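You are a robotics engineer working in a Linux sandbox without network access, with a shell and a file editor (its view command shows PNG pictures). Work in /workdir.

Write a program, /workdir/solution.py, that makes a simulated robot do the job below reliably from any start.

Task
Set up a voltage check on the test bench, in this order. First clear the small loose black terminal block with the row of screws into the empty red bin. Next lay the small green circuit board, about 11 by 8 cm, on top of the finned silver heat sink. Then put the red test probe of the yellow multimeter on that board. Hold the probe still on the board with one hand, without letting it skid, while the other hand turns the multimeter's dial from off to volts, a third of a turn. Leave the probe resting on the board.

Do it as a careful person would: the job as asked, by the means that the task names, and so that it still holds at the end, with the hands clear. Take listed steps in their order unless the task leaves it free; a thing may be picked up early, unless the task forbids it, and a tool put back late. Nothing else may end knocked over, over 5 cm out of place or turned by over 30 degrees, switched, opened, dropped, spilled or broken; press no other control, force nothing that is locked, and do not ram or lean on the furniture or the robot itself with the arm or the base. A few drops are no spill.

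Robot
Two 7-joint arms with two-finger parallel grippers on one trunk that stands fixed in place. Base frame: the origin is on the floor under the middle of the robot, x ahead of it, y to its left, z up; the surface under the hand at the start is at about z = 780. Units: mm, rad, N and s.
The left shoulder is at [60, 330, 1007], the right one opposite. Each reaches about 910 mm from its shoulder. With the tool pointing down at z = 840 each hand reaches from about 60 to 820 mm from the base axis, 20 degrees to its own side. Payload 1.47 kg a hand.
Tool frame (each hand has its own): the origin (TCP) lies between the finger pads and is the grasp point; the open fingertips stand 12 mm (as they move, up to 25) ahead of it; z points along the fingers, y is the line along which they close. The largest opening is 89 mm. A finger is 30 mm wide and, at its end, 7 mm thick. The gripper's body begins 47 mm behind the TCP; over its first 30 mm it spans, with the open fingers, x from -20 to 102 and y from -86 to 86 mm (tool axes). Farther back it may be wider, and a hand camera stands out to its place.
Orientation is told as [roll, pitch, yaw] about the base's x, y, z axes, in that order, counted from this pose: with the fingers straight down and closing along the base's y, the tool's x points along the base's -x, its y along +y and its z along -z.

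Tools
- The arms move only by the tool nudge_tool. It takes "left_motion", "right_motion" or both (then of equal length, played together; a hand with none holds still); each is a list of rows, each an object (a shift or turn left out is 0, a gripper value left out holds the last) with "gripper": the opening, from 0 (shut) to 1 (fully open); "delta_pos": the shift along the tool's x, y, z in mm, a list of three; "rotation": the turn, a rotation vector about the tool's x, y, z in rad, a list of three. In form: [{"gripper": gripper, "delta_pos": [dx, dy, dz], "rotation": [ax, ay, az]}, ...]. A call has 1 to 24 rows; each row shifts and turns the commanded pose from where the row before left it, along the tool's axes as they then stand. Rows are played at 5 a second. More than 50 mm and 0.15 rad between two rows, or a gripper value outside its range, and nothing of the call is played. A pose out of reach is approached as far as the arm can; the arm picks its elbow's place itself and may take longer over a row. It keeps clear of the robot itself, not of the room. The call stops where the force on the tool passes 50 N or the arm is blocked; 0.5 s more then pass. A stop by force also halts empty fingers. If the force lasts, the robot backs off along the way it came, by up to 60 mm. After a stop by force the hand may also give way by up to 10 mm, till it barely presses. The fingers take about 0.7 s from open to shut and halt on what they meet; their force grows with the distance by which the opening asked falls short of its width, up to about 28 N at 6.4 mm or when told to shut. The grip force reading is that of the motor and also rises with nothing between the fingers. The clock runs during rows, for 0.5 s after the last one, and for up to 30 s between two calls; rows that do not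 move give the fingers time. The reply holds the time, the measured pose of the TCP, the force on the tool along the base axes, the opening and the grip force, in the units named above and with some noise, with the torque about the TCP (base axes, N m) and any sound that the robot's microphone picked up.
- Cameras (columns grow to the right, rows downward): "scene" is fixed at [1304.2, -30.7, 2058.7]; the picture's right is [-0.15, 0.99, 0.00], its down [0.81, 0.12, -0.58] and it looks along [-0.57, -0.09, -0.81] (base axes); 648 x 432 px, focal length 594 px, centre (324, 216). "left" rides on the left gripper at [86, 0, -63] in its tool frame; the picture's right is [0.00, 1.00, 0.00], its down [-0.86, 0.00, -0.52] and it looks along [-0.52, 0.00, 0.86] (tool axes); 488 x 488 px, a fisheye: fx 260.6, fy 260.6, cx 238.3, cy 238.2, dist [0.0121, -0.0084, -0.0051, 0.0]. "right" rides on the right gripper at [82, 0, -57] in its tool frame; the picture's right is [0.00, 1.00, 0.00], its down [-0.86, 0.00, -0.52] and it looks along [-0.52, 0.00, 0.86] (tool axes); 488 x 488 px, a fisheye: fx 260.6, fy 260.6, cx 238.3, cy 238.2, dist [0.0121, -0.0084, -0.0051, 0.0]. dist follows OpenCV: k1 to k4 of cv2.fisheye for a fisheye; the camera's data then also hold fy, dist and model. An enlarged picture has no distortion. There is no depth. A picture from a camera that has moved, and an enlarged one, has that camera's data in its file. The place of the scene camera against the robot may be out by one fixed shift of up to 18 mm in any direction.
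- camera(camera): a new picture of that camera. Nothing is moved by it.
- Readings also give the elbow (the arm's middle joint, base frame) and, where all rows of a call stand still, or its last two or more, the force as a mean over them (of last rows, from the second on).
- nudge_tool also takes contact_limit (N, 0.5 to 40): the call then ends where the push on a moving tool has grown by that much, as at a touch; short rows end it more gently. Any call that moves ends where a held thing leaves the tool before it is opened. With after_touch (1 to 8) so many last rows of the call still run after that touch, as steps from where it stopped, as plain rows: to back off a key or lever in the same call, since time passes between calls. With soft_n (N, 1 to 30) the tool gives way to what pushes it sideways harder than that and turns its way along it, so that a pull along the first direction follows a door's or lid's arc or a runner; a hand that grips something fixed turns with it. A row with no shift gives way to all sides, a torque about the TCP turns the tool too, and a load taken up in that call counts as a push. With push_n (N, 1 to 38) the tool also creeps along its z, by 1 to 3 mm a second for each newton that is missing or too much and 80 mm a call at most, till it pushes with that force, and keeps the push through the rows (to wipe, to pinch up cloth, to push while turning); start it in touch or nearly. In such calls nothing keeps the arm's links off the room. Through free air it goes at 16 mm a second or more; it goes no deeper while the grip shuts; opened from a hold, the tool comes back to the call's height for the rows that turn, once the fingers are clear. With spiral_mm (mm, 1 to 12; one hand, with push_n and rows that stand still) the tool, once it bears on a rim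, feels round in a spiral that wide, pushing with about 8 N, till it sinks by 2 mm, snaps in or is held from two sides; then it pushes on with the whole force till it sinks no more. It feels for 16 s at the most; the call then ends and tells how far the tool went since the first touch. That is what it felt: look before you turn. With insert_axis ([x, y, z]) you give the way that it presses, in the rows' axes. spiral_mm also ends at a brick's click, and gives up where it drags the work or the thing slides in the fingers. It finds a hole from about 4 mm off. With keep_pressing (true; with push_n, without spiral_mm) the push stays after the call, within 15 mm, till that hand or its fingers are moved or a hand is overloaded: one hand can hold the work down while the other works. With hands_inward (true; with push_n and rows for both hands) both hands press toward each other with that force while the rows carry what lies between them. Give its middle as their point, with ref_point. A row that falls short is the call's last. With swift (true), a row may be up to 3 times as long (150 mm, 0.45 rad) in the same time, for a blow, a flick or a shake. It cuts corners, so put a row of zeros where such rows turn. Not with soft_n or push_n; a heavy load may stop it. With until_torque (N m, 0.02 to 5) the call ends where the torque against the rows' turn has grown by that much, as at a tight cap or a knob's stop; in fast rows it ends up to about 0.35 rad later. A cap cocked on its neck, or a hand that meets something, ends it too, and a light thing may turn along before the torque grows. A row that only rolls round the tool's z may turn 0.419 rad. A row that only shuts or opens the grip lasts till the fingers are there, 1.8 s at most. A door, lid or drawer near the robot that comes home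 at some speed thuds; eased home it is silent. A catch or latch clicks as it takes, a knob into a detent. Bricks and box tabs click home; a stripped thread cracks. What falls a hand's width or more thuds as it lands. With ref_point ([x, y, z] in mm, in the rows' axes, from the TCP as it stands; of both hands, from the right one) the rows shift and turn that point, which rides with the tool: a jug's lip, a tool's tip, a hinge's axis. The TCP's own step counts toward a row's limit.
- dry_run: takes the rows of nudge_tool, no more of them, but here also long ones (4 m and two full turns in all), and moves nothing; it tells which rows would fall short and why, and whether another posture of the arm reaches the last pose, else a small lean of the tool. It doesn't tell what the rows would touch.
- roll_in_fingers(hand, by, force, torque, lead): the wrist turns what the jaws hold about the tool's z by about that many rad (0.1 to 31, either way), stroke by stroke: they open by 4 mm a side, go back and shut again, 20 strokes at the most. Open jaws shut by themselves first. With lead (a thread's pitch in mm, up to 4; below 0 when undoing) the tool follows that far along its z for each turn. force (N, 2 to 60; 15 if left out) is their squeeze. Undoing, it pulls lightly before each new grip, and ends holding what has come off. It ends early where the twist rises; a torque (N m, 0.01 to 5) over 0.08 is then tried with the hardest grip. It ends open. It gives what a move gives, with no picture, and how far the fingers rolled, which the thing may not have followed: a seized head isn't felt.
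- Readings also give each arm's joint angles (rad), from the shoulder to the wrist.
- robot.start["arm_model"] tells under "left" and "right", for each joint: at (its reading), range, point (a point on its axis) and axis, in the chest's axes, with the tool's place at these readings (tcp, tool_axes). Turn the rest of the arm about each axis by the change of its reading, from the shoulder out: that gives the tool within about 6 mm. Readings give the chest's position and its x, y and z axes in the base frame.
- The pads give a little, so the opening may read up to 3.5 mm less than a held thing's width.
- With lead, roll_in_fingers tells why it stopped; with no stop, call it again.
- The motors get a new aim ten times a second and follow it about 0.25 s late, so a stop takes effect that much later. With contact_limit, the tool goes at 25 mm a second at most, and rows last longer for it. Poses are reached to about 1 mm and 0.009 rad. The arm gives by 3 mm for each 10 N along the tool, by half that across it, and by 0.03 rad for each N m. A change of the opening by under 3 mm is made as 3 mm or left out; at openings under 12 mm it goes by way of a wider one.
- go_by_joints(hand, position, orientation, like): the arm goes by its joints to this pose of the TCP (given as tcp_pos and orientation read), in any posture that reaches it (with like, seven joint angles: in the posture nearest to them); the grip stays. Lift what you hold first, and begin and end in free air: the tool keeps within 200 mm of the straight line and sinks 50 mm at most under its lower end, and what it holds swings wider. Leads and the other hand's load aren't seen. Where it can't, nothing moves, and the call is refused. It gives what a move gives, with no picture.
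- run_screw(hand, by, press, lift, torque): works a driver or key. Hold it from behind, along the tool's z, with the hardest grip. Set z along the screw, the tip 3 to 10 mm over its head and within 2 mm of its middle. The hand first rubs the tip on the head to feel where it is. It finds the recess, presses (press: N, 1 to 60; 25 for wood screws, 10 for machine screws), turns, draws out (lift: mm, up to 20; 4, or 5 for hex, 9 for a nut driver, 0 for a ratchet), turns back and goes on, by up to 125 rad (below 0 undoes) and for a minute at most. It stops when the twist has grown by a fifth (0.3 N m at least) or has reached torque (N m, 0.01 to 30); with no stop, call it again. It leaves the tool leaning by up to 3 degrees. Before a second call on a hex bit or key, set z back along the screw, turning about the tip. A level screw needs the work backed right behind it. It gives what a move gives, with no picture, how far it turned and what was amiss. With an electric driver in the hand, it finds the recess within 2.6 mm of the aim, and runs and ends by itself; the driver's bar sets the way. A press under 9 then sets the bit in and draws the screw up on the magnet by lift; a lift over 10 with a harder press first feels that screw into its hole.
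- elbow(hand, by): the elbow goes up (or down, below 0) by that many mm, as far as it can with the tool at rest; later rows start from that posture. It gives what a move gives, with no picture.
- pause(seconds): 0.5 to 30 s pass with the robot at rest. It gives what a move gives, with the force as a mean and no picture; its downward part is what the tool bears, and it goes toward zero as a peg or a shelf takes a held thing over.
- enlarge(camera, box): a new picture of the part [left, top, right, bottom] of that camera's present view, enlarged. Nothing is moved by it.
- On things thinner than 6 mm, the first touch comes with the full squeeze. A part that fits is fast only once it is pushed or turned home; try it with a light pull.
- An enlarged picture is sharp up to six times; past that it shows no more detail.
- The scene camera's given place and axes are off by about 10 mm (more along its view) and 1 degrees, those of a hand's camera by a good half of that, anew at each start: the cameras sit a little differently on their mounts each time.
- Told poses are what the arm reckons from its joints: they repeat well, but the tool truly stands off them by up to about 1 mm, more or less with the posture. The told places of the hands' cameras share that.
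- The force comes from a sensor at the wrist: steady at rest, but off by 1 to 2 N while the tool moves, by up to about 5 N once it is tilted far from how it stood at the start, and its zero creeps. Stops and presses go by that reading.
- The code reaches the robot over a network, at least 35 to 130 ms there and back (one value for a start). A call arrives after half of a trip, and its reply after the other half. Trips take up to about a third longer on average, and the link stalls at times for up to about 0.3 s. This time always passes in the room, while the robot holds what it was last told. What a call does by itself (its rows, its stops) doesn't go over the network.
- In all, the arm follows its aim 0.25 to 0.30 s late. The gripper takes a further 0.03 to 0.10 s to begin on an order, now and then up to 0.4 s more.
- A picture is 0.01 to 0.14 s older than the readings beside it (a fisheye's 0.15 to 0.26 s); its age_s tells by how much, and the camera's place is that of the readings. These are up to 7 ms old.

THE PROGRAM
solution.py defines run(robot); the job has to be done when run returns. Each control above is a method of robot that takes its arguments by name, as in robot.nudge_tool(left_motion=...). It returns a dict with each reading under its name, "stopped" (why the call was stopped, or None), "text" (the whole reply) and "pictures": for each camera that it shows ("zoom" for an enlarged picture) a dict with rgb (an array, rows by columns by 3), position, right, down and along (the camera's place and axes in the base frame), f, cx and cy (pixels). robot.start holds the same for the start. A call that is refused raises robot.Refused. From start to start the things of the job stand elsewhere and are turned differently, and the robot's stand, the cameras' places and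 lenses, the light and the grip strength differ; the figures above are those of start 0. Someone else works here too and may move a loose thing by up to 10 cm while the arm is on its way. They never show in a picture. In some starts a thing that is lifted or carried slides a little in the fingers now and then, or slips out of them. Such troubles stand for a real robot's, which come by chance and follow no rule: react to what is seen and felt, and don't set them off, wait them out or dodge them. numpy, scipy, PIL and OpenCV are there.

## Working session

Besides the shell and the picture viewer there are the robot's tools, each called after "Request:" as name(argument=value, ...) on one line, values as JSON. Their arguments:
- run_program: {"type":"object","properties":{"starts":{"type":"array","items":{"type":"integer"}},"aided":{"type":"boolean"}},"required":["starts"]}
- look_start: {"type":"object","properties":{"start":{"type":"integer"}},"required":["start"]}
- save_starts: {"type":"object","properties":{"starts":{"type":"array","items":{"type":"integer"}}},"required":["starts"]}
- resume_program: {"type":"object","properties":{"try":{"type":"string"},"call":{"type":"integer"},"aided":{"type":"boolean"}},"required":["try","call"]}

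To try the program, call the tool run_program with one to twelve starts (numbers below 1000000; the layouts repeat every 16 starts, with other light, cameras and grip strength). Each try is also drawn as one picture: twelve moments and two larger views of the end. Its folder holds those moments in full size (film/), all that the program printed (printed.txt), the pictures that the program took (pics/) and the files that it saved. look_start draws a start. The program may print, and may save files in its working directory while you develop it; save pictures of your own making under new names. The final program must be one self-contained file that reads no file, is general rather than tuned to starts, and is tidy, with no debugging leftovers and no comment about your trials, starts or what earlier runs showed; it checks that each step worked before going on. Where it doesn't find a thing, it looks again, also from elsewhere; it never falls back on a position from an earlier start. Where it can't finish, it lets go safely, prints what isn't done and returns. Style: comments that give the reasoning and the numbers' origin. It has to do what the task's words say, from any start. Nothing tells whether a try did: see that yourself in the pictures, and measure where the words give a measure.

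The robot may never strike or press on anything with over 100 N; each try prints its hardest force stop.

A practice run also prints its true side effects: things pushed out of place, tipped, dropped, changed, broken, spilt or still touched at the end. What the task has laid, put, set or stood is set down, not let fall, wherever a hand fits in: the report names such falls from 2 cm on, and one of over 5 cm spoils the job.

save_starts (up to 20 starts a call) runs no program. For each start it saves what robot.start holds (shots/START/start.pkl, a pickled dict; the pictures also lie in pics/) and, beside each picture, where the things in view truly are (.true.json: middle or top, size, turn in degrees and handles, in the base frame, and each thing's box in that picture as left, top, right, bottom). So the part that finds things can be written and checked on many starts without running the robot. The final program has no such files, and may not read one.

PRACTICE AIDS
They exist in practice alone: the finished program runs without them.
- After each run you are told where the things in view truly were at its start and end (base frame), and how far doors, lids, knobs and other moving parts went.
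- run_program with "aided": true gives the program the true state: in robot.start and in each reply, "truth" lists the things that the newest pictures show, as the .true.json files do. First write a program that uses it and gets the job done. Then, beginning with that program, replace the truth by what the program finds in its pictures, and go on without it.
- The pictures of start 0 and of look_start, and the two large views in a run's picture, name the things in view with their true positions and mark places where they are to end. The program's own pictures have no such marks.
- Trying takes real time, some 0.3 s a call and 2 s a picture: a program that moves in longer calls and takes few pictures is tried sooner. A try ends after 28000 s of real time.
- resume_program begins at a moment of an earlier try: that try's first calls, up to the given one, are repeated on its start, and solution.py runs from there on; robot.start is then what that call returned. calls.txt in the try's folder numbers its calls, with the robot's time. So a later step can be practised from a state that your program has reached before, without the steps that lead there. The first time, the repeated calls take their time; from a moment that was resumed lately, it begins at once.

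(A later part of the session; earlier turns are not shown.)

Request:
run_program(starts=[304,305,306,307,308,309,310,311,312,313,314,315])

```text
start 304: the program ran to its end; ended at 211 s after 116 calls; force stops 0; side effects: none; picture: runs/028_start304/film.png
truly, at the start (base frame, mm): terminal block middle [778.0, -232.0, 792.0], turned 146.0 degrees; red reject bin top [507.0, -589.0, 784.0], turned 97.0 degrees; control board middle [620.0, -260.0, 790.0], turned 0.0 degrees; heat sink middle [504.0, -211.0, 798.0], turned -2.0 degrees; test probe middle [408.0, -184.0, 787.0], turned 103.0 degrees; multimeter dial middle [463.0, 220.0, 833.0], turned to 0.0 degrees (shut 0.0, open 240.0); load bank handwheel middle [540.0, 83.0, 828.0], turned to 0.0 degrees (shut 0.0, open 180.0); test probe middle [514.0, -76.0, 787.0], turned -85.0 degrees; multimeter middle [478.0, 224.0, 800.0], turned -78.0 degrees; bench breaker lever middle [650.0, 246.0, 877.0], turned to 60.0 degrees (shut 0.0, open 60.0); probe lead middle [367.0, 119.0, 693.0]; scope probe middle [618.0, -156.0, 787.0], turned -82.0 degrees; probe lead middle [357.0, 8.0, 666.0]
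truly, at the end (base frame, mm): terminal block middle [508.0, -594.0, 796.0], turned 97.0 degrees; red reject bin top [507.0, -589.0, 784.0], turned 97.0 degrees; control board middle [505.0, -213.0, 826.0], turned 88.0 degrees; heat sink middle [504.0, -211.0, 798.0], turned -2.0 degrees; test probe middle [508.0, -221.0, 843.0], turned -54.0 degrees; multimeter dial middle [463.0, 219.0, 833.0], turned to 119.7 degrees (shut 0.0, open 240.0); parts bin middle [507.0, -589.0, 817.0], turned 97.0 degrees; bench breaker lever middle [650.0, 246.0, 877.0], turned to 60.0 degrees (shut 0.0, open 60.0); multimeter middle [478.0, 222.0, 800.0], turned -78.0 degrees; load bank handwheel middle [540.0, 83.0, 828.0], turned to 0.0 degrees (shut 0.0, open 180.0); bit case middle [680.0, 505.0, 794.0], turned -85.0 degrees; probe lead middle [366.0, 119.0, 693.0]
truly, parts that move: multimeter dial turns from 0 (shut) to 240 (open) degrees: 0 at the start, 0 to 119.7 on the way, 119.7 at the end; load bank handwheel turns from 0 (shut) to 180 (open) degrees: 0 at the start, 0 to 0 on the way, 0 at the end; bench breaker lever turns from 0 (shut) to 60 (open) degrees: 60 at the start, 60 to 60 on the way, 60 at the end; circuit breaker lever turns from 0 (shut) to 50 (open) degrees: -0 at the start, -0 to -0 on the way, -0 at the end
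Done.

start 305: the program ran to its end; ended at 216 s after 126 calls; force stops 0; side effects: none; picture: runs/028_start305/film.png
truly, at the start (base frame, mm): terminal block middle [846.0, -384.0, 792.0], turned 166.0 degrees; red reject bin top [552.0, -609.0, 784.0], turned -22.0 degrees; control board middle [670.0, -260.0, 790.0], turned 0.0 degrees; heat sink middle [475.0, -200.0, 798.0], turned -34.0 degrees; test probe middle [477.0, 15.0, 787.0], turned 86.0 degrees; multimeter dial middle [513.0, 220.0, 833.0], turned to 0.0 degrees (shut 0.0, open 240.0); load bank handwheel middle [590.0, 83.0, 828.0], turned to 0.0 degrees (shut 0.0, open 180.0); multimeter middle [528.0, 224.0, 800.0], turned -78.0 degrees; test probe middle [564.0, -76.0, 787.0], turned -85.0 degrees; probe lead middle [417.0, 118.0, 693.0]; bench breaker lever middle [700.0, 246.0, 877.0], turned to 60.0 degrees (shut 0.0, open 60.0)
truly, at the end (base frame, mm): terminal block middle [556.0, -611.0, 796.0], turned 158.0 degrees; red reject bin top [552.0, -609.0, 784.0], turned -22.0 degrees; control board middle [481.0, -197.0, 826.0], turned 56.0 degrees; heat sink middle [475.0, -200.0, 798.0], turned -34.0 degrees; test probe middle [480.0, -196.0, 843.0], turned -46.0 degrees; multimeter dial middle [514.0, 222.0, 833.0], turned to 120.0 degrees (shut 0.0, open 240.0); multimeter middle [529.0, 225.0, 800.0], turned -78.0 degrees; parts bin middle [552.0, -609.0, 817.0], turned -22.0 degrees; load bank handwheel middle [590.0, 83.0, 828.0], turned to 0.0 degrees (shut 0.0, open 180.0); bit case middle [730.0, 505.0, 794.0], turned -85.0 degrees; probe lead middle [416.0, 118.0, 693.0]
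truly, parts that move: multimeter dial turns from 0 (shut) to 240 (open) degrees: 0 at the start, 0 to 120 on the way, 120 at the end; load bank handwheel turns from 0 (shut) to 180 (open) degrees: 0 at the start, 0 to 0 on the way, 0 at the end; bench breaker lever turns from 0 (shut) to 60 (open) degrees: 60 at the start, 60 to 60 on the way, 60 at the end
Setback: the circuit board isn't seen where it was
Done.

start 306: the program ran to its end; ended at 248 s after 137 calls; force stops 0; side effects: none; picture: runs/028_start306/film.png
truly, at the start (base frame, mm): terminal block middle [782.0, -147.0, 792.0], turned 169.0 degrees; red reject bin top [529.0, -381.0, 784.0], turned 90.0 degrees; control board middle [670.0, -160.0, 790.0], turned 0.0 degrees; heat sink middle [550.0, -97.0, 798.0], turned 0.0 degrees; test probe middle [451.0, -150.0, 787.0], turned -123.0 degrees; multimeter dial middle [513.0, 320.0, 833.0], turned to 0.0 degrees (shut 0.0, open 240.0); load bank handwheel middle [590.0, 183.0, 828.0], turned to 0.0 degrees (shut 0.0, open 180.0); test probe middle [564.0, 24.0, 787.0], turned -85.0 degrees; multimeter middle [528.0, 324.0, 800.0], turned -78.0 degrees
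truly, at the end (base frame, mm): terminal block middle [531.0, -384.0, 796.0], turned 90.0 degrees; red reject bin top [529.0, -381.0, 784.0], turned 90.0 degrees; control board middle [557.0, -91.0, 826.0], turned -89.0 degrees; heat sink middle [550.0, -97.0, 798.0], turned 0.0 degrees; test probe middle [558.0, -92.0, 843.0], turned -54.0 degrees; multimeter dial middle [513.0, 321.0, 833.0], turned to 119.2 degrees (shut 0.0, open 240.0); multimeter middle [528.0, 324.0, 800.0], turned -79.0 degrees; parts bin middle [529.0, -381.0, 817.0], turned 90.0 degrees; bench breaker lever middle [700.0, 346.0, 877.0], turned to 60.0 degrees (shut 0.0, open 60.0); load bank handwheel middle [590.0, 183.0, 828.0], turned to 0.0 degrees (shut 0.0, open 180.0); probe lead middle [418.0, 218.0, 693.0]; test probe middle [564.0, 24.0, 787.0], turned -85.0 degrees
truly, parts that move: multimeter dial turns from 0 (shut) to 240 (open) degrees: 0 at the start, 0 to 119.3 on the way, 119.2 at the end; load bank handwheel turns from 0 (shut) to 180 (open) degrees: 0 at the start, 0 to 0 on the way, 0 at the end; bench breaker lever turns from 0 (shut) to 60 (open) degrees: 60 at the start, 60 to 60 on the way, 60 at the end; meter box power switch turns from 0 (shut) to 60 (open) degrees: 60 at the start, 60 to 60 on the way, 60 at the end; meter box range dial turns from 0 (shut) to 240 (open) degrees: 0 at the start, 0 to 0 on the way, 0 at the end
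Done.

start 307: the program ran to its end; ended at 272 s after 142 calls; force stops 0; side effects: none; picture: runs/028_start307/film.png
truly, at the start (base frame, mm): terminal block middle [779.0, -365.0, 792.0], turned -11.0 degrees; red reject bin top [545.0, -496.0, 784.0], turned 70.0 degrees; control board middle [640.0, -217.0, 790.0], turned -2.0 degrees; heat sink middle [459.0, -196.0, 798.0], turned -105.0 degrees; test probe middle [686.0, 130.0, 787.0], turned 20.0 degrees; multimeter dial middle [463.0, 270.0, 833.0], turned to 0.0 degrees (shut 0.0, open 240.0); load bank handwheel middle [540.0, 133.0, 828.0], turned to 0.0 degrees (shut 0.0, open 180.0); parts bin middle [545.0, -496.0, 817.0], turned 70.0 degrees; test probe middle [514.0, -26.0, 787.0], turned -85.0 degrees; multimeter middle [478.0, 274.0, 800.0], turned -78.0 degrees; bench breaker lever middle [650.0, 296.0, 877.0], turned to 60.0 degrees (shut 0.0, open 60.0)
truly, at the end (base frame, mm): terminal block middle [548.0, -493.0, 796.0], turned 70.0 degrees; red reject bin top [545.0, -496.0, 784.0], turned 70.0 degrees; control board middle [457.0, -196.0, 826.0], turned -15.0 degrees; heat sink middle [459.0, -196.0, 798.0], turned -105.0 degrees; test probe middle [461.0, -205.0, 843.0], turned -65.0 degrees; multimeter dial middle [463.0, 267.0, 833.0], turned to 118.8 degrees (shut 0.0, open 240.0); parts bin middle [545.0, -496.0, 817.0], turned 70.0 degrees; multimeter middle [478.0, 270.0, 800.0], turned -79.0 degrees; load bank handwheel middle [540.0, 133.0, 828.0], turned to 0.0 degrees (shut 0.0, open 180.0); bit case middle [680.0, 555.0, 794.0], turned -85.0 degrees; probe lead middle [367.0, 168.0, 693.0]
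truly, parts that move: multimeter dial turns from 0 (shut) to 240 (open) degrees: 0 at the start, 0 to 118.8 on the way, 118.8 at the end; load bank handwheel turns from 0 (shut) to 180 (open) degrees: 0 at the start, 0 to 0 on the way, 0 at the end; bench breaker lever turns from 0 (shut) to 60 (open) degrees: 60 at the start, 60 to 60 on the way, 60 at the end; meter box range dial turns from 0 (shut) to 240 (open) degrees: 0 at the start, 0 to 0 on the way, 0 at the end; meter box power switch turns from 0 (shut) to 60 (open) degrees: 60 at the start, 60 to 60 on the way, 60 at the end
Setback: something slipped from the right hand
Done.

start 308: the program ran to its end; ended at 251 s after 141 calls; force stops 0; side effects: none; picture: runs/028_start308/film.png
truly, at the start (base frame, mm): terminal block middle [782.0, -315.0, 792.0], turned -104.0 degrees; red reject bin top [538.0, -530.0, 784.0], turned 86.0 degrees; control board middle [620.0, -260.0, 790.0], turned 0.0 degrees; heat sink middle [440.0, -221.0, 798.0], turned 42.0 degrees; test probe middle [425.0, -81.0, 787.0], turned -76.0 degrees; multimeter dial middle [463.0, 221.0, 833.0], turned to 0.0 degrees (shut 0.0, open 240.0); parts bin middle [538.0, -530.0, 817.0], turned 86.0 degrees; load bank handwheel middle [540.0, 83.0, 828.0], turned to 0.0 degrees (shut 0.0, open 180.0); multimeter middle [478.0, 224.0, 800.0], turned -78.0 degrees; test probe middle [514.0, -76.0, 787.0], turned -85.0 degrees; bench breaker lever middle [650.0, 246.0, 877.0], turned to 60.0 degrees (shut 0.0, open 60.0); scope probe middle [618.0, -155.0, 787.0], turned -82.0 degrees
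truly, at the end (base frame, mm): terminal block middle [539.0, -533.0, 796.0], turned 177.0 degrees; red reject bin top [539.0, -530.0, 784.0], turned 86.0 degrees; control board middle [438.0, -220.0, 826.0], turned -48.0 degrees; heat sink middle [440.0, -221.0, 798.0], turned 42.0 degrees; test probe middle [440.0, -229.0, 843.0], turned -67.0 degrees; multimeter dial middle [461.0, 218.0, 833.0], turned to 118.4 degrees (shut 0.0, open 240.0); parts bin middle [539.0, -530.0, 817.0], turned 86.0 degrees; multimeter middle [476.0, 221.0, 800.0], turned -79.0 degrees; load bank handwheel middle [540.0, 83.0, 828.0], turned to 0.0 degrees (shut 0.0, open 180.0); bit case middle [680.0, 505.0, 794.0], turned -85.0 degrees; probe lead middle [369.0, 117.0, 692.0]
truly, parts that move: multimeter dial turns from 0 (shut) to 240 (open) degrees: 0 at the start, 0 to 118.5 on the way, 118.4 at the end; load bank handwheel turns from 0 (shut) to 180 (open) degrees: 0 at the start, 0 to 0 on the way, 0 at the end; bench breaker lever turns from 0 (shut) to 60 (open) degrees: 60 at the start, 60 to 60 on the way, 60 at the end; meter box range dial turns from 0 (shut) to 240 (open) degrees: 0 at the start, 0 to 0 on the way, 0 at the end; meter box power switch turns from 0 (shut) to 60 (open) degrees: 60 at the start, 60 to 60 on the way, 60 at the end
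Setback: something slipped from the right hand
Done.

start 309: the program ran to its end; ended at 212 s after 114 calls; force stops 0; side effects: none; picture: runs/028_start309/film.png
truly, at the start (base frame, mm): terminal block middle [725.0, -166.0, 792.0], turned 49.0 degrees; red reject bin top [454.0, -438.0, 784.0], turned 127.0 degrees; control board middle [620.0, -210.0, 790.0], turned 0.0 degrees; heat sink middle [485.0, -189.0, 798.0], turned 36.0 degrees; test probe middle [390.0, 13.0, 787.0], turned -117.0 degrees; multimeter dial middle [463.0, 270.0, 833.0], turned to 0.0 degrees (shut 0.0, open 240.0); load bank handwheel middle [540.0, 133.0, 828.0], turned to 0.0 degrees (shut 0.0, open 180.0); test probe middle [514.0, -26.0, 787.0], turned -85.0 degrees; multimeter middle [478.0, 274.0, 800.0], turned -78.0 degrees; bench breaker lever middle [650.0, 296.0, 877.0], turned to 60.0 degrees (shut 0.0, open 60.0); probe lead middle [367.0, 169.0, 693.0]; scope probe middle [618.0, -106.0, 787.0], turned -82.0 degrees
truly, at the end (base frame, mm): terminal block middle [453.0, -436.0, 796.0], turned 97.0 degrees; red reject bin top [454.0, -438.0, 784.0], turned 127.0 degrees; control board middle [484.0, -188.0, 826.0], turned -54.0 degrees; heat sink middle [485.0, -189.0, 798.0], turned 36.0 degrees; test probe middle [482.0, -188.0, 843.0], turned -58.0 degrees; multimeter dial middle [463.0, 269.0, 833.0], turned to 118.6 degrees (shut 0.0, open 240.0); parts bin middle [454.0, -438.0, 817.0], turned 127.0 degrees; multimeter middle [478.0, 272.0, 800.0], turned -79.0 degrees; load bank handwheel middle [540.0, 133.0, 828.0], turned to 0.0 degrees (shut 0.0, open 180.0); probe lead middle [367.0, 168.0, 693.0]
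truly, parts that move: multimeter dial turns from 0 (shut) to 240 (open) degrees: 0 at the start, 0 to 118.7 on the way, 118.6 at the end; load bank handwheel turns from 0 (shut) to 180 (open) degrees: 0 at the start, 0 to 0 on the way, 0 at the end; bench breaker lever turns from 0 (shut) to 60 (open) degrees: 60 at the start, 60 to 60 on the way, 60 at the end
Done.

start 310: the program ran to its end; ended at 217 s after 113 calls; force stops 0; side effects: none; picture: runs/028_start310/film.png
truly, at the start (base frame, mm): terminal block middle [768.0, -433.0, 792.0], turned -123.0 degrees; red reject bin top [502.0, -472.0, 784.0], turned 133.0 degrees; control board middle [741.0, -173.0, 790.0], turned -178.0 degrees; heat sink middle [500.0, -147.0, 798.0], turned 0.0 degrees; test probe middle [394.0, -6.0, 787.0], turned -179.0 degrees; multimeter dial middle [463.0, 270.0, 833.0], turned to 0.0 degrees (shut 0.0, open 240.0); load bank handwheel middle [540.0, 133.0, 828.0], turned to 0.0 degrees (shut 0.0, open 180.0); test probe middle [514.0, -26.0, 787.0], turned -85.0 degrees; multimeter middle [478.0, 274.0, 800.0], turned -78.0 degrees; bench breaker lever middle [650.0, 296.0, 877.0], turned to 60.0 degrees (shut 0.0, open 60.0); probe lead middle [367.0, 169.0, 693.0]; scope probe middle [618.0, -106.0, 787.0], turned -82.0 degrees
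truly, at the end (base frame, mm): terminal block middle [507.0, -475.0, 796.0], turned -137.0 degrees; red reject bin top [503.0, -472.0, 784.0], turned 133.0 degrees; control board middle [501.0, -150.0, 826.0], turned -90.0 degrees; heat sink middle [500.0, -147.0, 798.0], turned 0.0 degrees; test probe middle [504.0, -152.0, 843.0], turned -55.0 degrees; multimeter dial middle [465.0, 271.0, 833.0], turned to 118.0 degrees (shut 0.0, open 240.0); parts bin middle [503.0, -472.0, 817.0], turned 133.0 degrees; multimeter middle [479.0, 274.0, 800.0], turned -79.0 degrees; load bank handwheel middle [540.0, 133.0, 828.0], turned to 0.0 degrees (shut 0.0, open 180.0); probe lead middle [368.0, 168.0, 693.0]
truly, parts that move: multimeter dial turns from 0 (shut) to 240 (open) degrees: 0 at the start, 0 to 118.2 on the way, 118 at the end; load bank handwheel turns from 0 (shut) to 180 (open) degrees: 0 at the start, 0 to 0 on the way, 0 at the end; bench breaker lever turns from 0 (shut) to 60 (open) degrees: 60 at the start, 60 to 60 on the way, 60 at the end; meter box power switch turns from 0 (shut) to 60 (open) degrees: 60 at the start, 60 to 60 on the way, 60 at the end; meter box range dial turns from 0 (shut) to 240 (open) degrees: 0 at the start, 0 to 0 on the way, 0 at the end
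Done.

start 311: the program ran to its end; ended at 212 s after 116 calls; force stops 0; side effects: none; picture: runs/028_start311/film.png
truly, at the start (base frame, mm): terminal block middle [572.0, -349.0, 792.0], turned 3.0 degrees; red reject bin top [456.0, -554.0, 784.0], turned 43.0 degrees; control board middle [620.0, -260.0, 790.0], turned 0.0 degrees; heat sink middle [439.0, -221.0, 798.0], turned 159.0 degrees; test probe middle [711.0, 79.0, 787.0], turned 34.0 degrees; multimeter dial middle [463.0, 220.0, 833.0], turned to 0.0 degrees (shut 0.0, open 240.0); load bank handwheel middle [540.0, 83.0, 828.0], turned to 0.0 degrees (shut 0.0, open 180.0); multimeter middle [478.0, 224.0, 800.0], turned -78.0 degrees; test probe middle [514.0, -76.0, 787.0], turned -85.0 degrees; bench breaker lever middle [650.0, 246.0, 877.0], turned to 60.0 degrees (shut 0.0, open 60.0); probe lead middle [401.0, 99.0, 705.0]; probe lead middle [368.0, 119.0, 693.0]; scope probe middle [618.0, -156.0, 787.0], turned -82.0 degrees
truly, at the end (base frame, mm): terminal block middle [459.0, -551.0, 796.0], turned 13.0 degrees; red reject bin top [456.0, -554.0, 784.0], turned 43.0 degrees; control board middle [440.0, -218.0, 826.0], turned 68.0 degrees; heat sink middle [439.0, -221.0, 798.0], turned 159.0 degrees; test probe middle [439.0, -223.0, 843.0], turned -56.0 degrees; multimeter dial middle [463.0, 222.0, 833.0], turned to 119.7 degrees (shut 0.0, open 240.0); parts bin middle [456.0, -554.0, 817.0], turned 43.0 degrees; multimeter middle [478.0, 224.0, 800.0], turned -79.0 degrees; load bank handwheel middle [540.0, 83.0, 828.0], turned to 0.0 degrees (shut 0.0, open 180.0); bit case middle [680.0, 505.0, 794.0], turned -85.0 degrees; probe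 lead middle [367.0, 118.0, 693.0]
truly, parts that move: multimeter dial turns from 0 (shut) to 240 (open) degrees: 0 at the start, 0 to 119.7 on the way, 119.7 at the end; load bank handwheel turns from 0 (shut) to 180 (open) degrees: 0 at the start, 0 to 0 on the way, 0 at the end; bench breaker lever turns from 0 (shut) to 60 (open) degrees: 60 at the start, 60 to 60 on the way, 60 at the end; meter box range dial turns from 0 (shut) to 240 (open) degrees: 0 at the start, 0 to 0 on the way, 0 at the end; meter box power switch turns from 0 (shut) to 60 (open) degrees: 60 at the start, 60 to 60 on the way, 60 at the end
Done.

start 312: the program ran to its end; ended at 802 s after 426 calls; force stops 0; side effects: none; picture: runs/028_start312/film.png
truly, at the start (base frame, mm): terminal block middle [770.0, -223.0, 792.0], turned -177.0 degrees; red reject bin top [534.0, -514.0, 784.0], turned -82.0 degrees; control board middle [620.0, -210.0, 790.0], turned 0.0 degrees; heat sink middle [419.0, -185.0, 798.0], turned -43.0 degrees; test probe middle [635.0, 176.0, 787.0], turned 94.0 degrees; multimeter dial middle [463.0, 270.0, 833.0], turned to 0.0 degrees (shut 0.0, open 240.0); load bank handwheel middle [540.0, 133.0, 828.0], turned to 0.0 degrees (shut 0.0, open 180.0); multimeter middle [478.0, 274.0, 800.0], turned -78.0 degrees; test probe middle [514.0, -26.0, 787.0], turned -85.0 degrees; parts bin middle [534.0, -514.0, 817.0], turned -82.0 degrees; bench breaker lever middle [650.0, 296.0, 877.0], turned to 60.0 degrees (shut 0.0, open 60.0); probe lead middle [400.0, 156.0, 705.0]; probe lead middle [368.0, 169.0, 693.0]
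truly, at the end (base frame, mm): terminal block middle [607.0, -467.0, 799.0], turned -61.0 degrees; red reject bin top [535.0, -514.0, 784.0], turned -82.0 degrees; control board middle [620.0, -210.0, 790.0], turned 0.0 degrees; heat sink middle [419.0, -185.0, 798.0], turned -43.0 degrees; test probe middle [635.0, 176.0, 787.0], turned 94.0 degrees; multimeter dial middle [463.0, 270.0, 833.0], turned to 0.0 degrees (shut 0.0, open 240.0); bench breaker lever middle [650.0, 296.0, 877.0], turned to 60.0 degrees (shut 0.0, open 60.0); multimeter middle [478.0, 274.0, 800.0], turned -78.0 degrees; parts bin middle [535.0, -514.0, 817.0], turned -82.0 degrees; load bank handwheel middle [540.0, 133.0, 828.0], turned to 0.0 degrees (shut 0.0, open 180.0); bit case middle [680.0, 555.0, 794.0], turned -85.0 degrees; probe lead middle [400.0, 156.0, 705.0]
truly, parts that move: multimeter dial turns from 0 (shut) to 240 (open) degrees: 0 at the start, 0 to 0 on the way, 0 at the end; load bank handwheel turns from 0 (shut) to 180 (open) degrees: 0 at the start, 0 to 0 on the way, 0 at the end; bench breaker lever turns from 0 (shut) to 60 (open) degrees: 60 at the start, 60 to 60 on the way, 60 at the end; meter box range dial turns from 0 (shut) to 240 (open) degrees: 0 at the start, 0 to 0 on the way, 0 at the end; meter box power switch turns from 0 (shut) to 60 (open) degrees: 60 at the start, 60 to 60 on the way, 60 at the end; circuit breaker lever turns from 0 (shut) to 50 (open) degrees: -0 at the start, -0 to -0 on the way, -0 at the end
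Setback: something slipped from the right hand
Setback: can't find the terminal block
Setback: no hand reaches the terminal block
Setback: can't find the terminal block
Setback: can't find the terminal block
Setback: can't find the terminal block
Setback: can't find the terminal block
Setback: can't find the terminal block
Setback: can't find the terminal block
Setback: can't find the terminal block
Setback: can't find the terminal block
Setback: can't find the terminal block
Setback: can't find the terminal block
Setback: can't find the terminal block
Stopped: Setback("12 tries didn't find the things on the bench")
Not done: find the things on the bench; put the terminal block into the bin; lay the board on the heat sink; leave the red probe on the board; turn the dial to volts while the probe is held

start 313: the program ran to its end; ended at 217 s after 115 calls; force stops 0; side effects: none; picture: runs/028_start313/film.png
truly, at the start (base frame, mm): terminal block middle [637.0, -252.0, 792.0], turned -39.0 degrees; red reject bin top [581.0, -441.0, 784.0], turned 5.0 degrees; control board middle [670.0, -160.0, 790.0], turned 0.0 degrees; heat sink middle [441.0, -65.0, 798.0], turned -168.0 degrees; test probe middle [457.0, 23.0, 787.0], turned -3.0 degrees; multimeter dial middle [513.0, 320.0, 833.0], turned to 0.0 degrees (shut 0.0, open 240.0); load bank handwheel middle [590.0, 183.0, 828.0], turned to 0.0 degrees (shut 0.0, open 180.0); test probe middle [564.0, 24.0, 787.0], turned -85.0 degrees; multimeter middle [528.0, 324.0, 800.0], turned -78.0 degrees; probe lead middle [417.0, 219.0, 693.0]; parts bin middle [581.0, -441.0, 817.0], turned 5.0 degrees
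truly, at the end (base frame, mm): terminal block middle [584.0, -442.0, 796.0], turned 5.0 degrees; red reject bin top [581.0, -441.0, 784.0], turned 5.0 degrees; control board middle [441.0, -66.0, 826.0], turned -78.0 degrees; heat sink middle [441.0, -65.0, 798.0], turned -168.0 degrees; test probe middle [442.0, -72.0, 843.0], turned -68.0 degrees; multimeter dial middle [511.0, 320.0, 833.0], turned to 118.7 degrees (shut 0.0, open 240.0); multimeter middle [526.0, 323.0, 800.0], turned -79.0 degrees; parts bin middle [581.0, -441.0, 817.0], turned 5.0 degrees; load bank handwheel middle [590.0, 183.0, 828.0], turned to 0.0 degrees (shut 0.0, open 180.0); probe lead middle [417.0, 217.0, 692.0]; test probe middle [564.0, 24.0, 787.0], turned -85.0 degrees
truly, parts that move: multimeter dial turns from 0 (shut) to 240 (open) degrees: 0 at the start, 0 to 118.9 on the way, 118.7 at the end; load bank handwheel turns from 0 (shut) to 180 (open) degrees: 0 at the start, 0 to 0 on the way, 0 at the end; bench breaker lever turns from 0 (shut) to 60 (open) degrees: 60 at the start, 60 to 60 on the way, 60 at the end; meter box power switch turns from 0 (shut) to 60 (open) degrees: 60 at the start, 60 to 60 on the way, 60 at the end; meter box range dial turns from 0 (shut) to 240 (open) degrees: 0 at the start, 0 to 0 on the way, 0 at the end
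Done.

start 314: the program ran to its end; ended at 226 s after 127 calls; force stops 0; side effects: none; picture: runs/028_start314/film.png
truly, at the start (base frame, mm): terminal block middle [784.0, -172.0, 792.0], turned -7.0 degrees; red reject bin top [552.0, -396.0, 784.0], turned -85.0 degrees; control board middle [620.0, -210.0, 790.0], turned 0.0 degrees; heat sink middle [499.0, -165.0, 798.0], turned -176.0 degrees; test probe middle [402.0, -184.0, 787.0], turned -49.0 degrees; multimeter dial middle [463.0, 270.0, 833.0], turned to 0.0 degrees (shut 0.0, open 240.0); load bank handwheel middle [540.0, 133.0, 828.0], turned to 0.0 degrees (shut 0.0, open 180.0); test probe middle [514.0, -26.0, 787.0], turned -85.0 degrees; multimeter middle [478.0, 274.0, 800.0], turned -78.0 degrees
truly, at the end (base frame, mm): terminal block middle [552.0, -401.0, 796.0], turned -85.0 degrees; red reject bin top [552.0, -396.0, 784.0], turned -85.0 degrees; control board middle [499.0, -164.0, 826.0], turned -86.0 degrees; heat sink middle [499.0, -165.0, 798.0], turned -176.0 degrees; test probe middle [499.0, -164.0, 843.0], turned -56.0 degrees; multimeter dial middle [463.0, 271.0, 833.0], turned to 119.0 degrees (shut 0.0, open 240.0); multimeter middle [477.0, 274.0, 800.0], turned -79.0 degrees; parts bin middle [552.0, -396.0, 817.0], turned -85.0 degrees; load bank handwheel middle [540.0, 133.0, 828.0], turned to 0.0 degrees (shut 0.0, open 180.0); probe lead middle [366.0, 168.0, 693.0]
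truly, parts that move: multimeter dial turns from 0 (shut) to 240 (open) degrees: 0 at the start, 0 to 119.1 on the way, 119 at the end; load bank handwheel turns from 0 (shut) to 180 (open) degrees: 0 at the start, 0 to 0 on the way, 0 at the end; bench breaker lever turns from 0 (shut) to 60 (open) degrees: 60 at the start, 60 to 60 on the way, 60 at the end; meter box power switch turns from 0 (shut) to 60 (open) degrees: 60 at the start, 60 to 60 on the way, 60 at the end
Setback: the terminal block isn't seen where it was
Done.

start 315: the program ran to its end; ended at 218 s after 123 calls; force stops 0; side effects: none; picture: runs/028_start315/film.png
truly, at the start (base frame, mm): terminal block middle [821.0, -322.0, 792.0], turned -115.0 degrees; red reject bin top [636.0, -532.0, 784.0], turned -132.0 degrees; control board middle [641.0, -296.0, 790.0], turned -60.0 degrees; heat sink middle [449.0, -240.0, 798.0], turned 130.0 degrees; test probe middle [493.0, 58.0, 787.0], turned -44.0 degrees; multimeter dial middle [513.0, 270.0, 833.0], turned to 0.0 degrees (shut 0.0, open 240.0); load bank handwheel middle [590.0, 133.0, 828.0], turned to 0.0 degrees (shut 0.0, open 180.0); multimeter middle [528.0, 274.0, 800.0], turned -78.0 degrees
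truly, at the end (base frame, mm): terminal block middle [639.0, -526.0, 796.0], turned -41.0 degrees; red reject bin top [636.0, -532.0, 784.0], turned -132.0 degrees; control board middle [446.0, -243.0, 826.0], turned -140.0 degrees; heat sink middle [449.0, -240.0, 798.0], turned 130.0 degrees; test probe middle [445.0, -240.0, 843.0], turned -46.0 degrees; multimeter dial middle [511.0, 271.0, 833.0], turned to 119.3 degrees (shut 0.0, open 240.0); multimeter middle [526.0, 274.0, 800.0], turned -78.0 degrees; bench breaker lever middle [700.0, 296.0, 877.0], turned to 60.0 degrees (shut 0.0, open 60.0); parts bin middle [636.0, -532.0, 817.0], turned -132.0 degrees; load bank handwheel middle [590.0, 133.0, 828.0], turned to 0.0 degrees (shut 0.0, open 180.0); probe lead middle [415.0, 168.0, 690.0]; bit case middle [730.0, 555.0, 794.0], turned -85.0 degrees
truly, parts that move: multimeter dial turns from 0 (shut) to 240 (open) degrees: 0 at the start, 0 to 119.3 on the way, 119.3 at the end; load bank handwheel turns from 0 (shut) to 180 (open) degrees: 0 at the start, 0 to 0 on the way, 0 at the end; bench breaker lever turns from 0 (shut) to 60 (open) degrees: 60 at the start, 60 to 60 on the way, 60 at the end; meter box range dial turns from 0 (shut) to 240 (open) degrees: 0 at the start, 0 to 0 on the way, 0 at the end; meter box power switch turns from 0 (shut) to 60 (open) degrees: 60 at the start, 60 to 60 on the way, 60 at the end
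Setback: the terminal block isn't seen where it was
Done.
```

```bash
cd /workdir; ls runs/028_start312 runs/028_start312/pics | head -60; sed -n 25,75p runs/028_start312/calls.txt | cut -c1-150
```

```text
runs/028_start312:
calls.txt
film
film.png
pics
printed.txt
solution.py

runs/028_start312/pics:
000_left.json
000_left.png
000_right.json
000_right.png
000_scene.json
000_scene.png
005_left.json
005_left.png
007_left.json
007_left.png
010_left.json
010_left.png
012_left.json
012_left.png
018_right.json
018_right.png
021_right.json
021_right.png
023_right.json
023_right.png
026_right.json
026_right.png
030_right.json
030_right.png
034_right.json
034_right.png
050_right.json
050_right.png
052_right.json
052_right.png
055_right.json
055_right.png
057_right.json
057_right.png
061_right.json
061_right.png
067_left.json
067_left.png
070_left.json
070_left.png
072_left.json
072_left.png
075_left.json
075_left.png
081_right.json
081_right.png
083_right.json
083_right.png
086_right.json
086_right.png
088_right.json
25 61.1 s dry_run
26 63.0 s nudge_tool
27 63.1 s camera
28 64.2 s nudge_tool
29 67.4 s nudge_tool
30 69.0 s nudge_tool
31 70.2 s nudge_tool
32 74.6 s nudge_tool
33 76.2 s nudge_tool
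34 77.6 s nudge_tool
35 78.5 s nudge_tool
36 80.7 s dry_run
37 86.3 s nudge_tool
38 87.3 s nudge_tool
39 87.4 s camera
40 89.2 s nudge_tool
41 89.3 s camera
42 93.8 s nudge_tool
43 93.8 s camera
44 97.5 s nudge_tool
45 97.6 s camera
46 103.0 s nudge_tool
47 104.0 s nudge_tool
48 104.1 s camera
49 113.9 s nudge_tool
50 115.9 s nudge_tool
51 117.2 s go_by_joints
52 119.3 s nudge_tool
53 119.4 s camera
54 121.8 s nudge_tool
55 121.8 s camera
56 125.0 s nudge_tool
57 125.1 s camera
58 128.3 s nudge_tool
59 128.3 s camera
60 133.7 s nudge_tool
61 135.1 s nudge_tool
62 136.8 s go_by_joints
63 138.4 s nudge_tool
64 138.5 s camera
65 140.7 s nudge_tool
66 140.7 s camera
67 143.9 s nudge_tool
68 144.0 s camera
69 147.2 s nudge_tool
70 147.3 s camera
71 154.7 s nudge_tool
72 158.8 s nudge_tool
73 158.9 s camera
74 161.2 s nudge_tool
75 161.3 s camera
```

View /workdir/runs/028_start312/film.png

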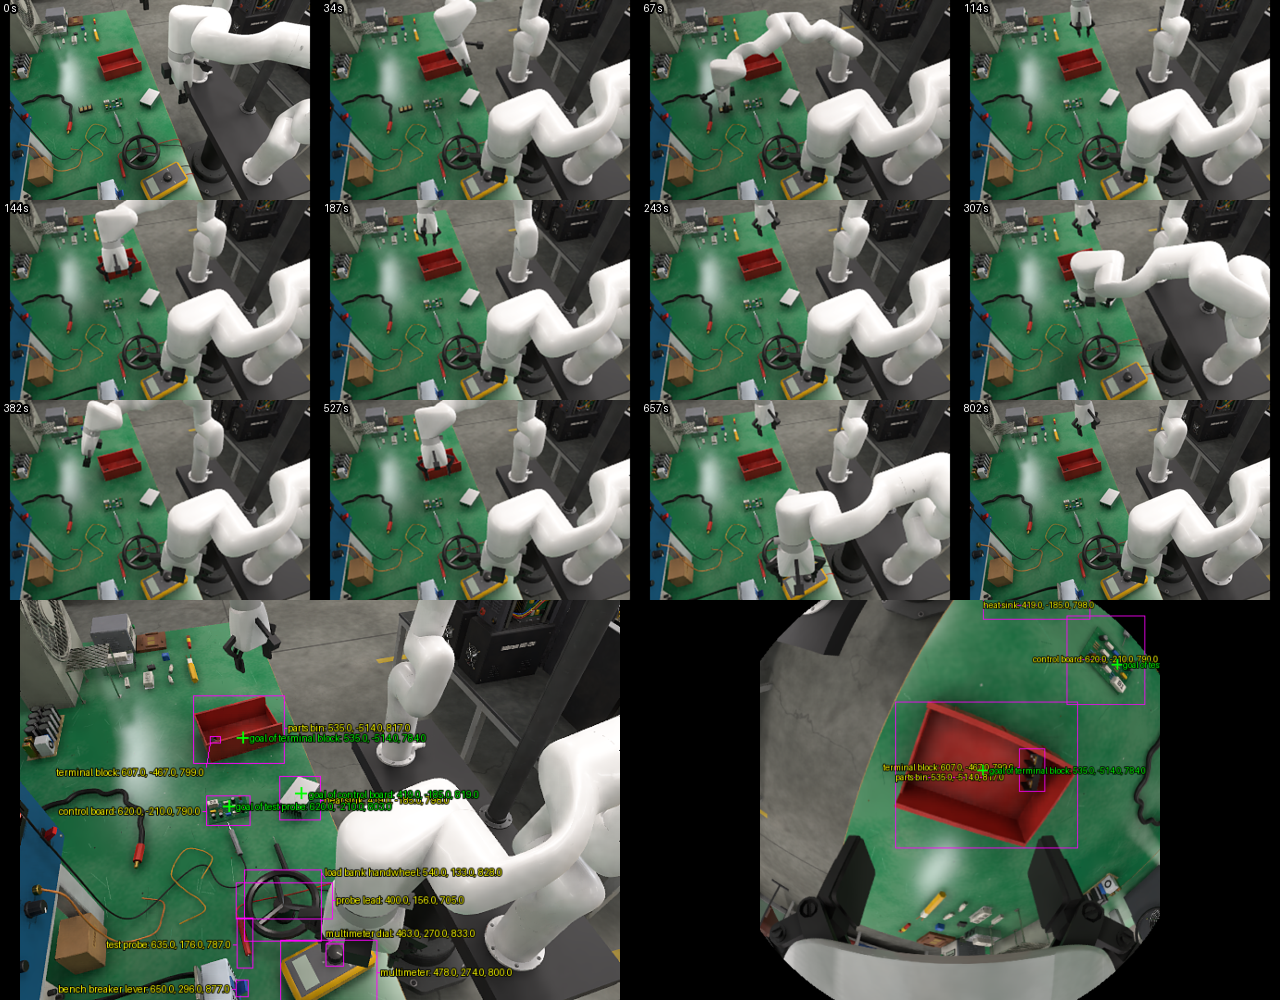

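```bash
cd /workdir; cat tmp/mont.py; ls runs/028_start312/pics | grep png | sed -n 12,24p; cat runs/028_start312/pics/050_right.json; python3 tmp/mont.py tmp/m.png 3 runs/028_start312/pics/0{34,50,52,55,57,61}_right.png; sed -n 80,140p tmp/dbg.py; cat tmp/x_drop.py; cat tmp/load.py
```

```text
import sys
from PIL import Image
out=sys.argv[1]; cols=int(sys.argv[2]); fs=sys.argv[3:]
ims=[Image.open(f).convert('RGB') for f in fs]
w=max(i.width for i in ims);h=max(i.height for i in ims)
W=Image.new('RGB',(w*cols,h*((len(ims)+cols-1)//cols)))
for k,i in enumerate(ims): W.paste(i,(w*(k%cols),h*(k//cols)))
W.save(out)
030_right.png
034_right.png
050_right.png
052_right.png
055_right.png
057_right.png
061_right.png
067_left.png
070_left.png
072_left.png
075_left.png
081_right.png
083_right.png
{"position": [534.5, -401.5, 972.8], "right": [0.9481, 0.3181, -0.0023], "down": [0.2734, -0.811, 0.5174], "along": [0.1627, -0.4911, -0.8558], "f": 260.6, "cx": 238.3, "cy": 238.2, "fy": 260.6, "dist": [0.0121, -0.0084, -0.0051, 0.0], "model": "fisheye", "age_s": 0.234}        try: return f(self, kind, *a, **k)
        finally:
            d = dict(call=name, n=_STATE["n"], kind=kind.name, things=[_plain(t) for t in self.things.values()], truth=dict(_STATE["truth"]))
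            if name == "plan_move":
                d["heights"] = (self.relief(but=kind).grown[..., 0] - BENCH).astype(np.uint8); d["edge"] = self.clutter.front_edge
            else: d["views"] = [a[0].last_view.index]
            _DUMP.append(d)
    setattr(Job, name, g)
for _n in ("plan_move", "find", "confirm"): _dumping(_n)
def run(robot):
    try: _run(_Spy(robot))
    except Exception: print(_tb.format_exc()[-900:])
    finally:
        open("log.txt", "w").write("\n".join(_LOG) + "\n"); print(f"t={_STATE['t']:.0f} calls={_STATE['n']} pics={_STATE['pics']} cpu={_time.process_time():.0f}")
        _pk.dump((_DUMP, _VIEWS), open("dump.pkl", "wb"))
_best_drag = best_drag
def best_drag(*a):
    t0 = _time.process_time(); r = _best_drag(*a); _log(f"best_drag {_fmt(r)} {r[2].round()} cpu {_time.process_time() - t0:.1f}"); return r
_set_down = Job.set_down
def _down(self, arm, goal):
    _log(f"set_down {_fmt(goal)} {_fmt(arm.grip)} sag {arm.grip.sag:.0f} z {arm.grip.pose(goal).place[2]:.1f}"); return _set_down(self, arm, goal)
Job.set_down = _down
_bare = bare_share
def bare_share(probe, view):
    r = _bare(probe, view); _log(f"bare_share {r:.2f}"); return r


# ---- practice harness: lets go of things at awkward places, to try the recovery
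ATTEMPTS = 20
_DROPS = {"terminal block": 1, "circuit board": 2, "red probe": 3}
_aim = Job.aim
def _dropping_aim(self, arm, base, goals, goal):
    kind = arm.grip.kind
    if _DROPS[kind.name] > 0:
        _DROPS[kind.name] -= 1
        rng = np.random.default_rng(int(abs(self.robot.start["right_tcp_pos"][0] * 10 + self.left.mount[0] * 1e4)) + _STATE["n"])
        b = self.things[base]
        for _ in range(500):
            way = rng.uniform(0, 360)
            half = np.array(b.kind.size[:2]) / 2
            edge = min(half / np.maximum(np.abs(direction(way)[:2]), 1e-6))
            out = {"terminal block": (-2, 14), "circuit board": (3, 28), "red probe": (2, 30)}[kind.name]
            foot = b.world((edge + rng.uniform(*out)) * direction(way)); foot[2] = b.top + 20
            pose = arm.grip.pose(Thing(kind, foot, goal.heading + rng.uniform(-50, 50)))
            if foot[0] > self.clutter.front_edge + 95 and arm.strain(pose) < 1: break
        self.travel(arm, pose)
        _log(f"DROP at {_fmt(arm.grip.load(arm.pose))}")
        arm.set_fingers(arm.grip.release)
        raise Setback(f"dropped the {kind.name} on purpose")
    return _aim(self, arm, base, goals, goal)
Job.aim = _dropping_aim
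import pickle,glob,sys,time,numpy as np,cv2,os
G={}
exec('\n'.join(open(f).read() for f in sorted(glob.glob('/workdir/src/*.py'))),G); globals().update({k:v for k,v in G.items() if not k.startswith('__')})
def load(s,cal=True):
    D=pickle.load(open(f'/workdir/data/{s}.pkl','rb')); M={'left':np.zeros(6),'right':np.zeros(6)}
    if cal: M=pickle.load(open('/workdir/data/mounts.pk','rb'))[s]
    T={}
    for d in D:
        d['v']=View(d['pic'],M[d['hand']],d['tcp'],d['R'],d['opening'])
        for t in d['truth'] or []:
            n=t['name']
            if n=='test probe' and t['yaw']==-85: n='black probe'
            T[n]=t
    return D,M,T
def views(D,tag,hand=None): return [d['v'] for d in D if d['tag']==tag and hand in (None,d['hand'])]
KN={'terminal block':(BLOCK,0,0),'red reject bin':(BIN,270,0),'control board':(BOARD,0,0),'heat sink':(SINK,90,0),'test probe':(PROBE,0,-13),'multimeter':(METER,90,0)}
def truth(T,n):
    k,turn,off=KN[n]; t=T[n]; c=t.get('centre',t.get('top')); h=t['yaw']+turn
    return Thing(k,np.array([c[0],c[1],780.])+off*direction(h),h)
def err(a,t):
    d=t.local(a.foot); return np.array([d[0],d[1],wrap(a.heading-t.heading,t.kind.period)])
KINDS={k.name:k for k in G.values() if isinstance(k,Kind) and k is not FALLEN_BLOCK}
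def unplain(p): return Thing(KINDS[p[0]],*p[1:])
def dump(run):
    L,V=pickle.load(open(f'/workdir/runs/{run}/dump.pkl','rb'))
    W=[View(dict(v['pic'],rgb=cv2.imdecode(v['png'],1)),v['mount'],v['tcp'],v['R'],v['opening'],v['load'] and unplain(v['load'])) for v in V]
    for w,v in zip(W,V): w.T=v['truth']; w.n=v['n']; w.hand=v['hand']
    for d in L:
        d['things']={KINDS[p[0]]:unplain(p) for p in d.get('things',[])}; d['kind']=KINDS[d['kind']]
        if 'views' in d: d['vs']=[W[i] for i in d['views']]; d['v']=d['vs'][-1]
        d['T']=d['truth']
    dump.views=W
    return L
class FR:
    start={}
```

View /workdir/tmp/m.png

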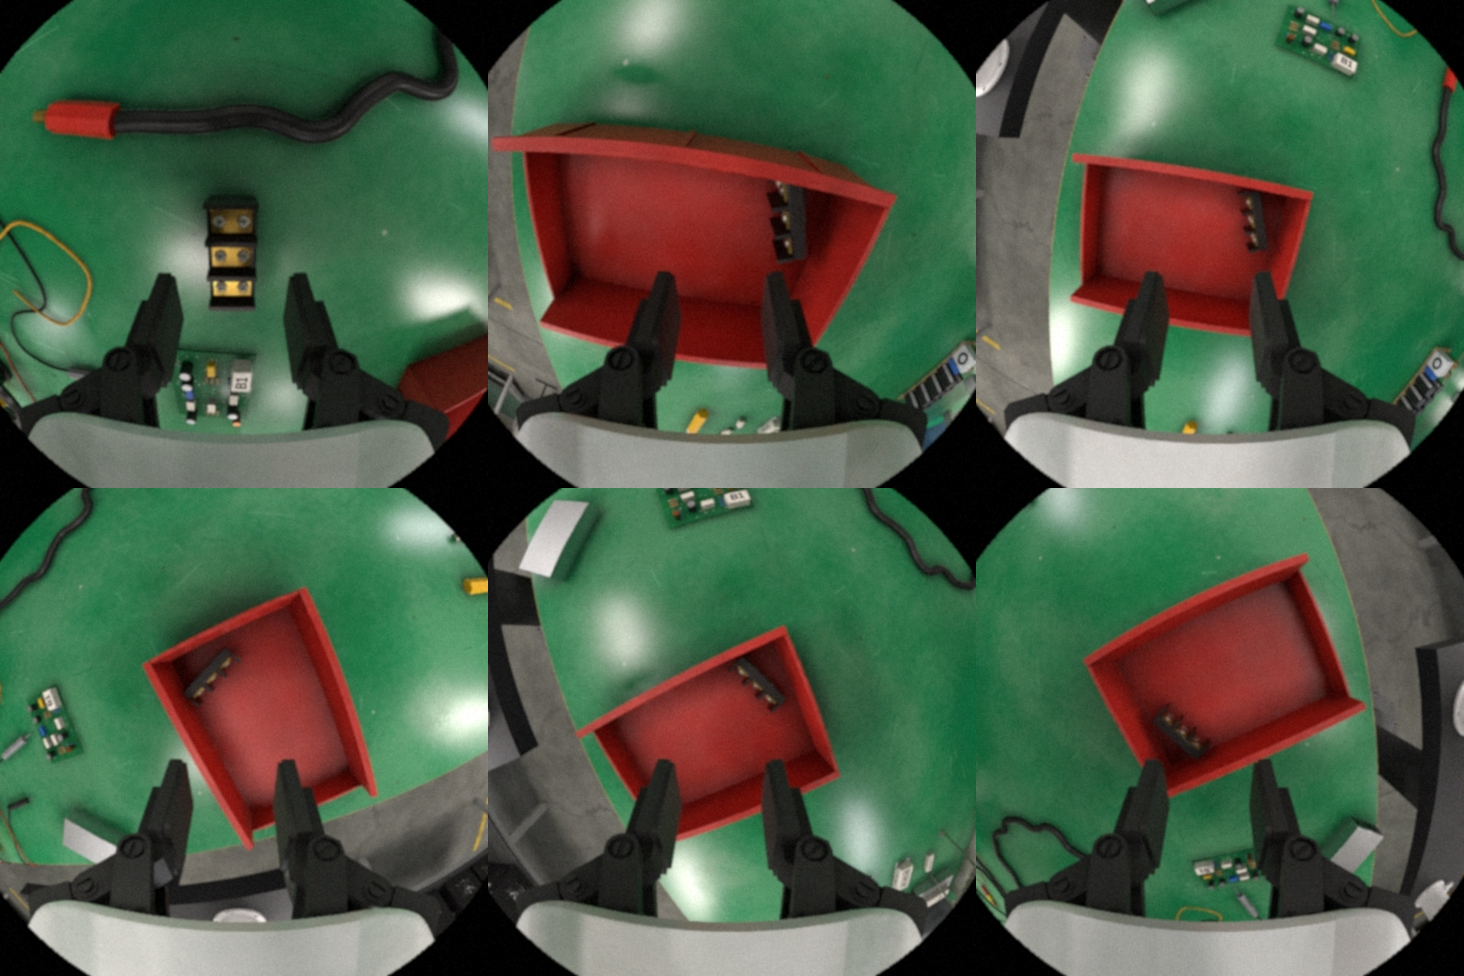

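Request:
save_starts(starts=[312])

```text
shots/312: start.pkl, pics/000_scene.true.json, pics/000_right.true.json, pics/000_left.true.json
```

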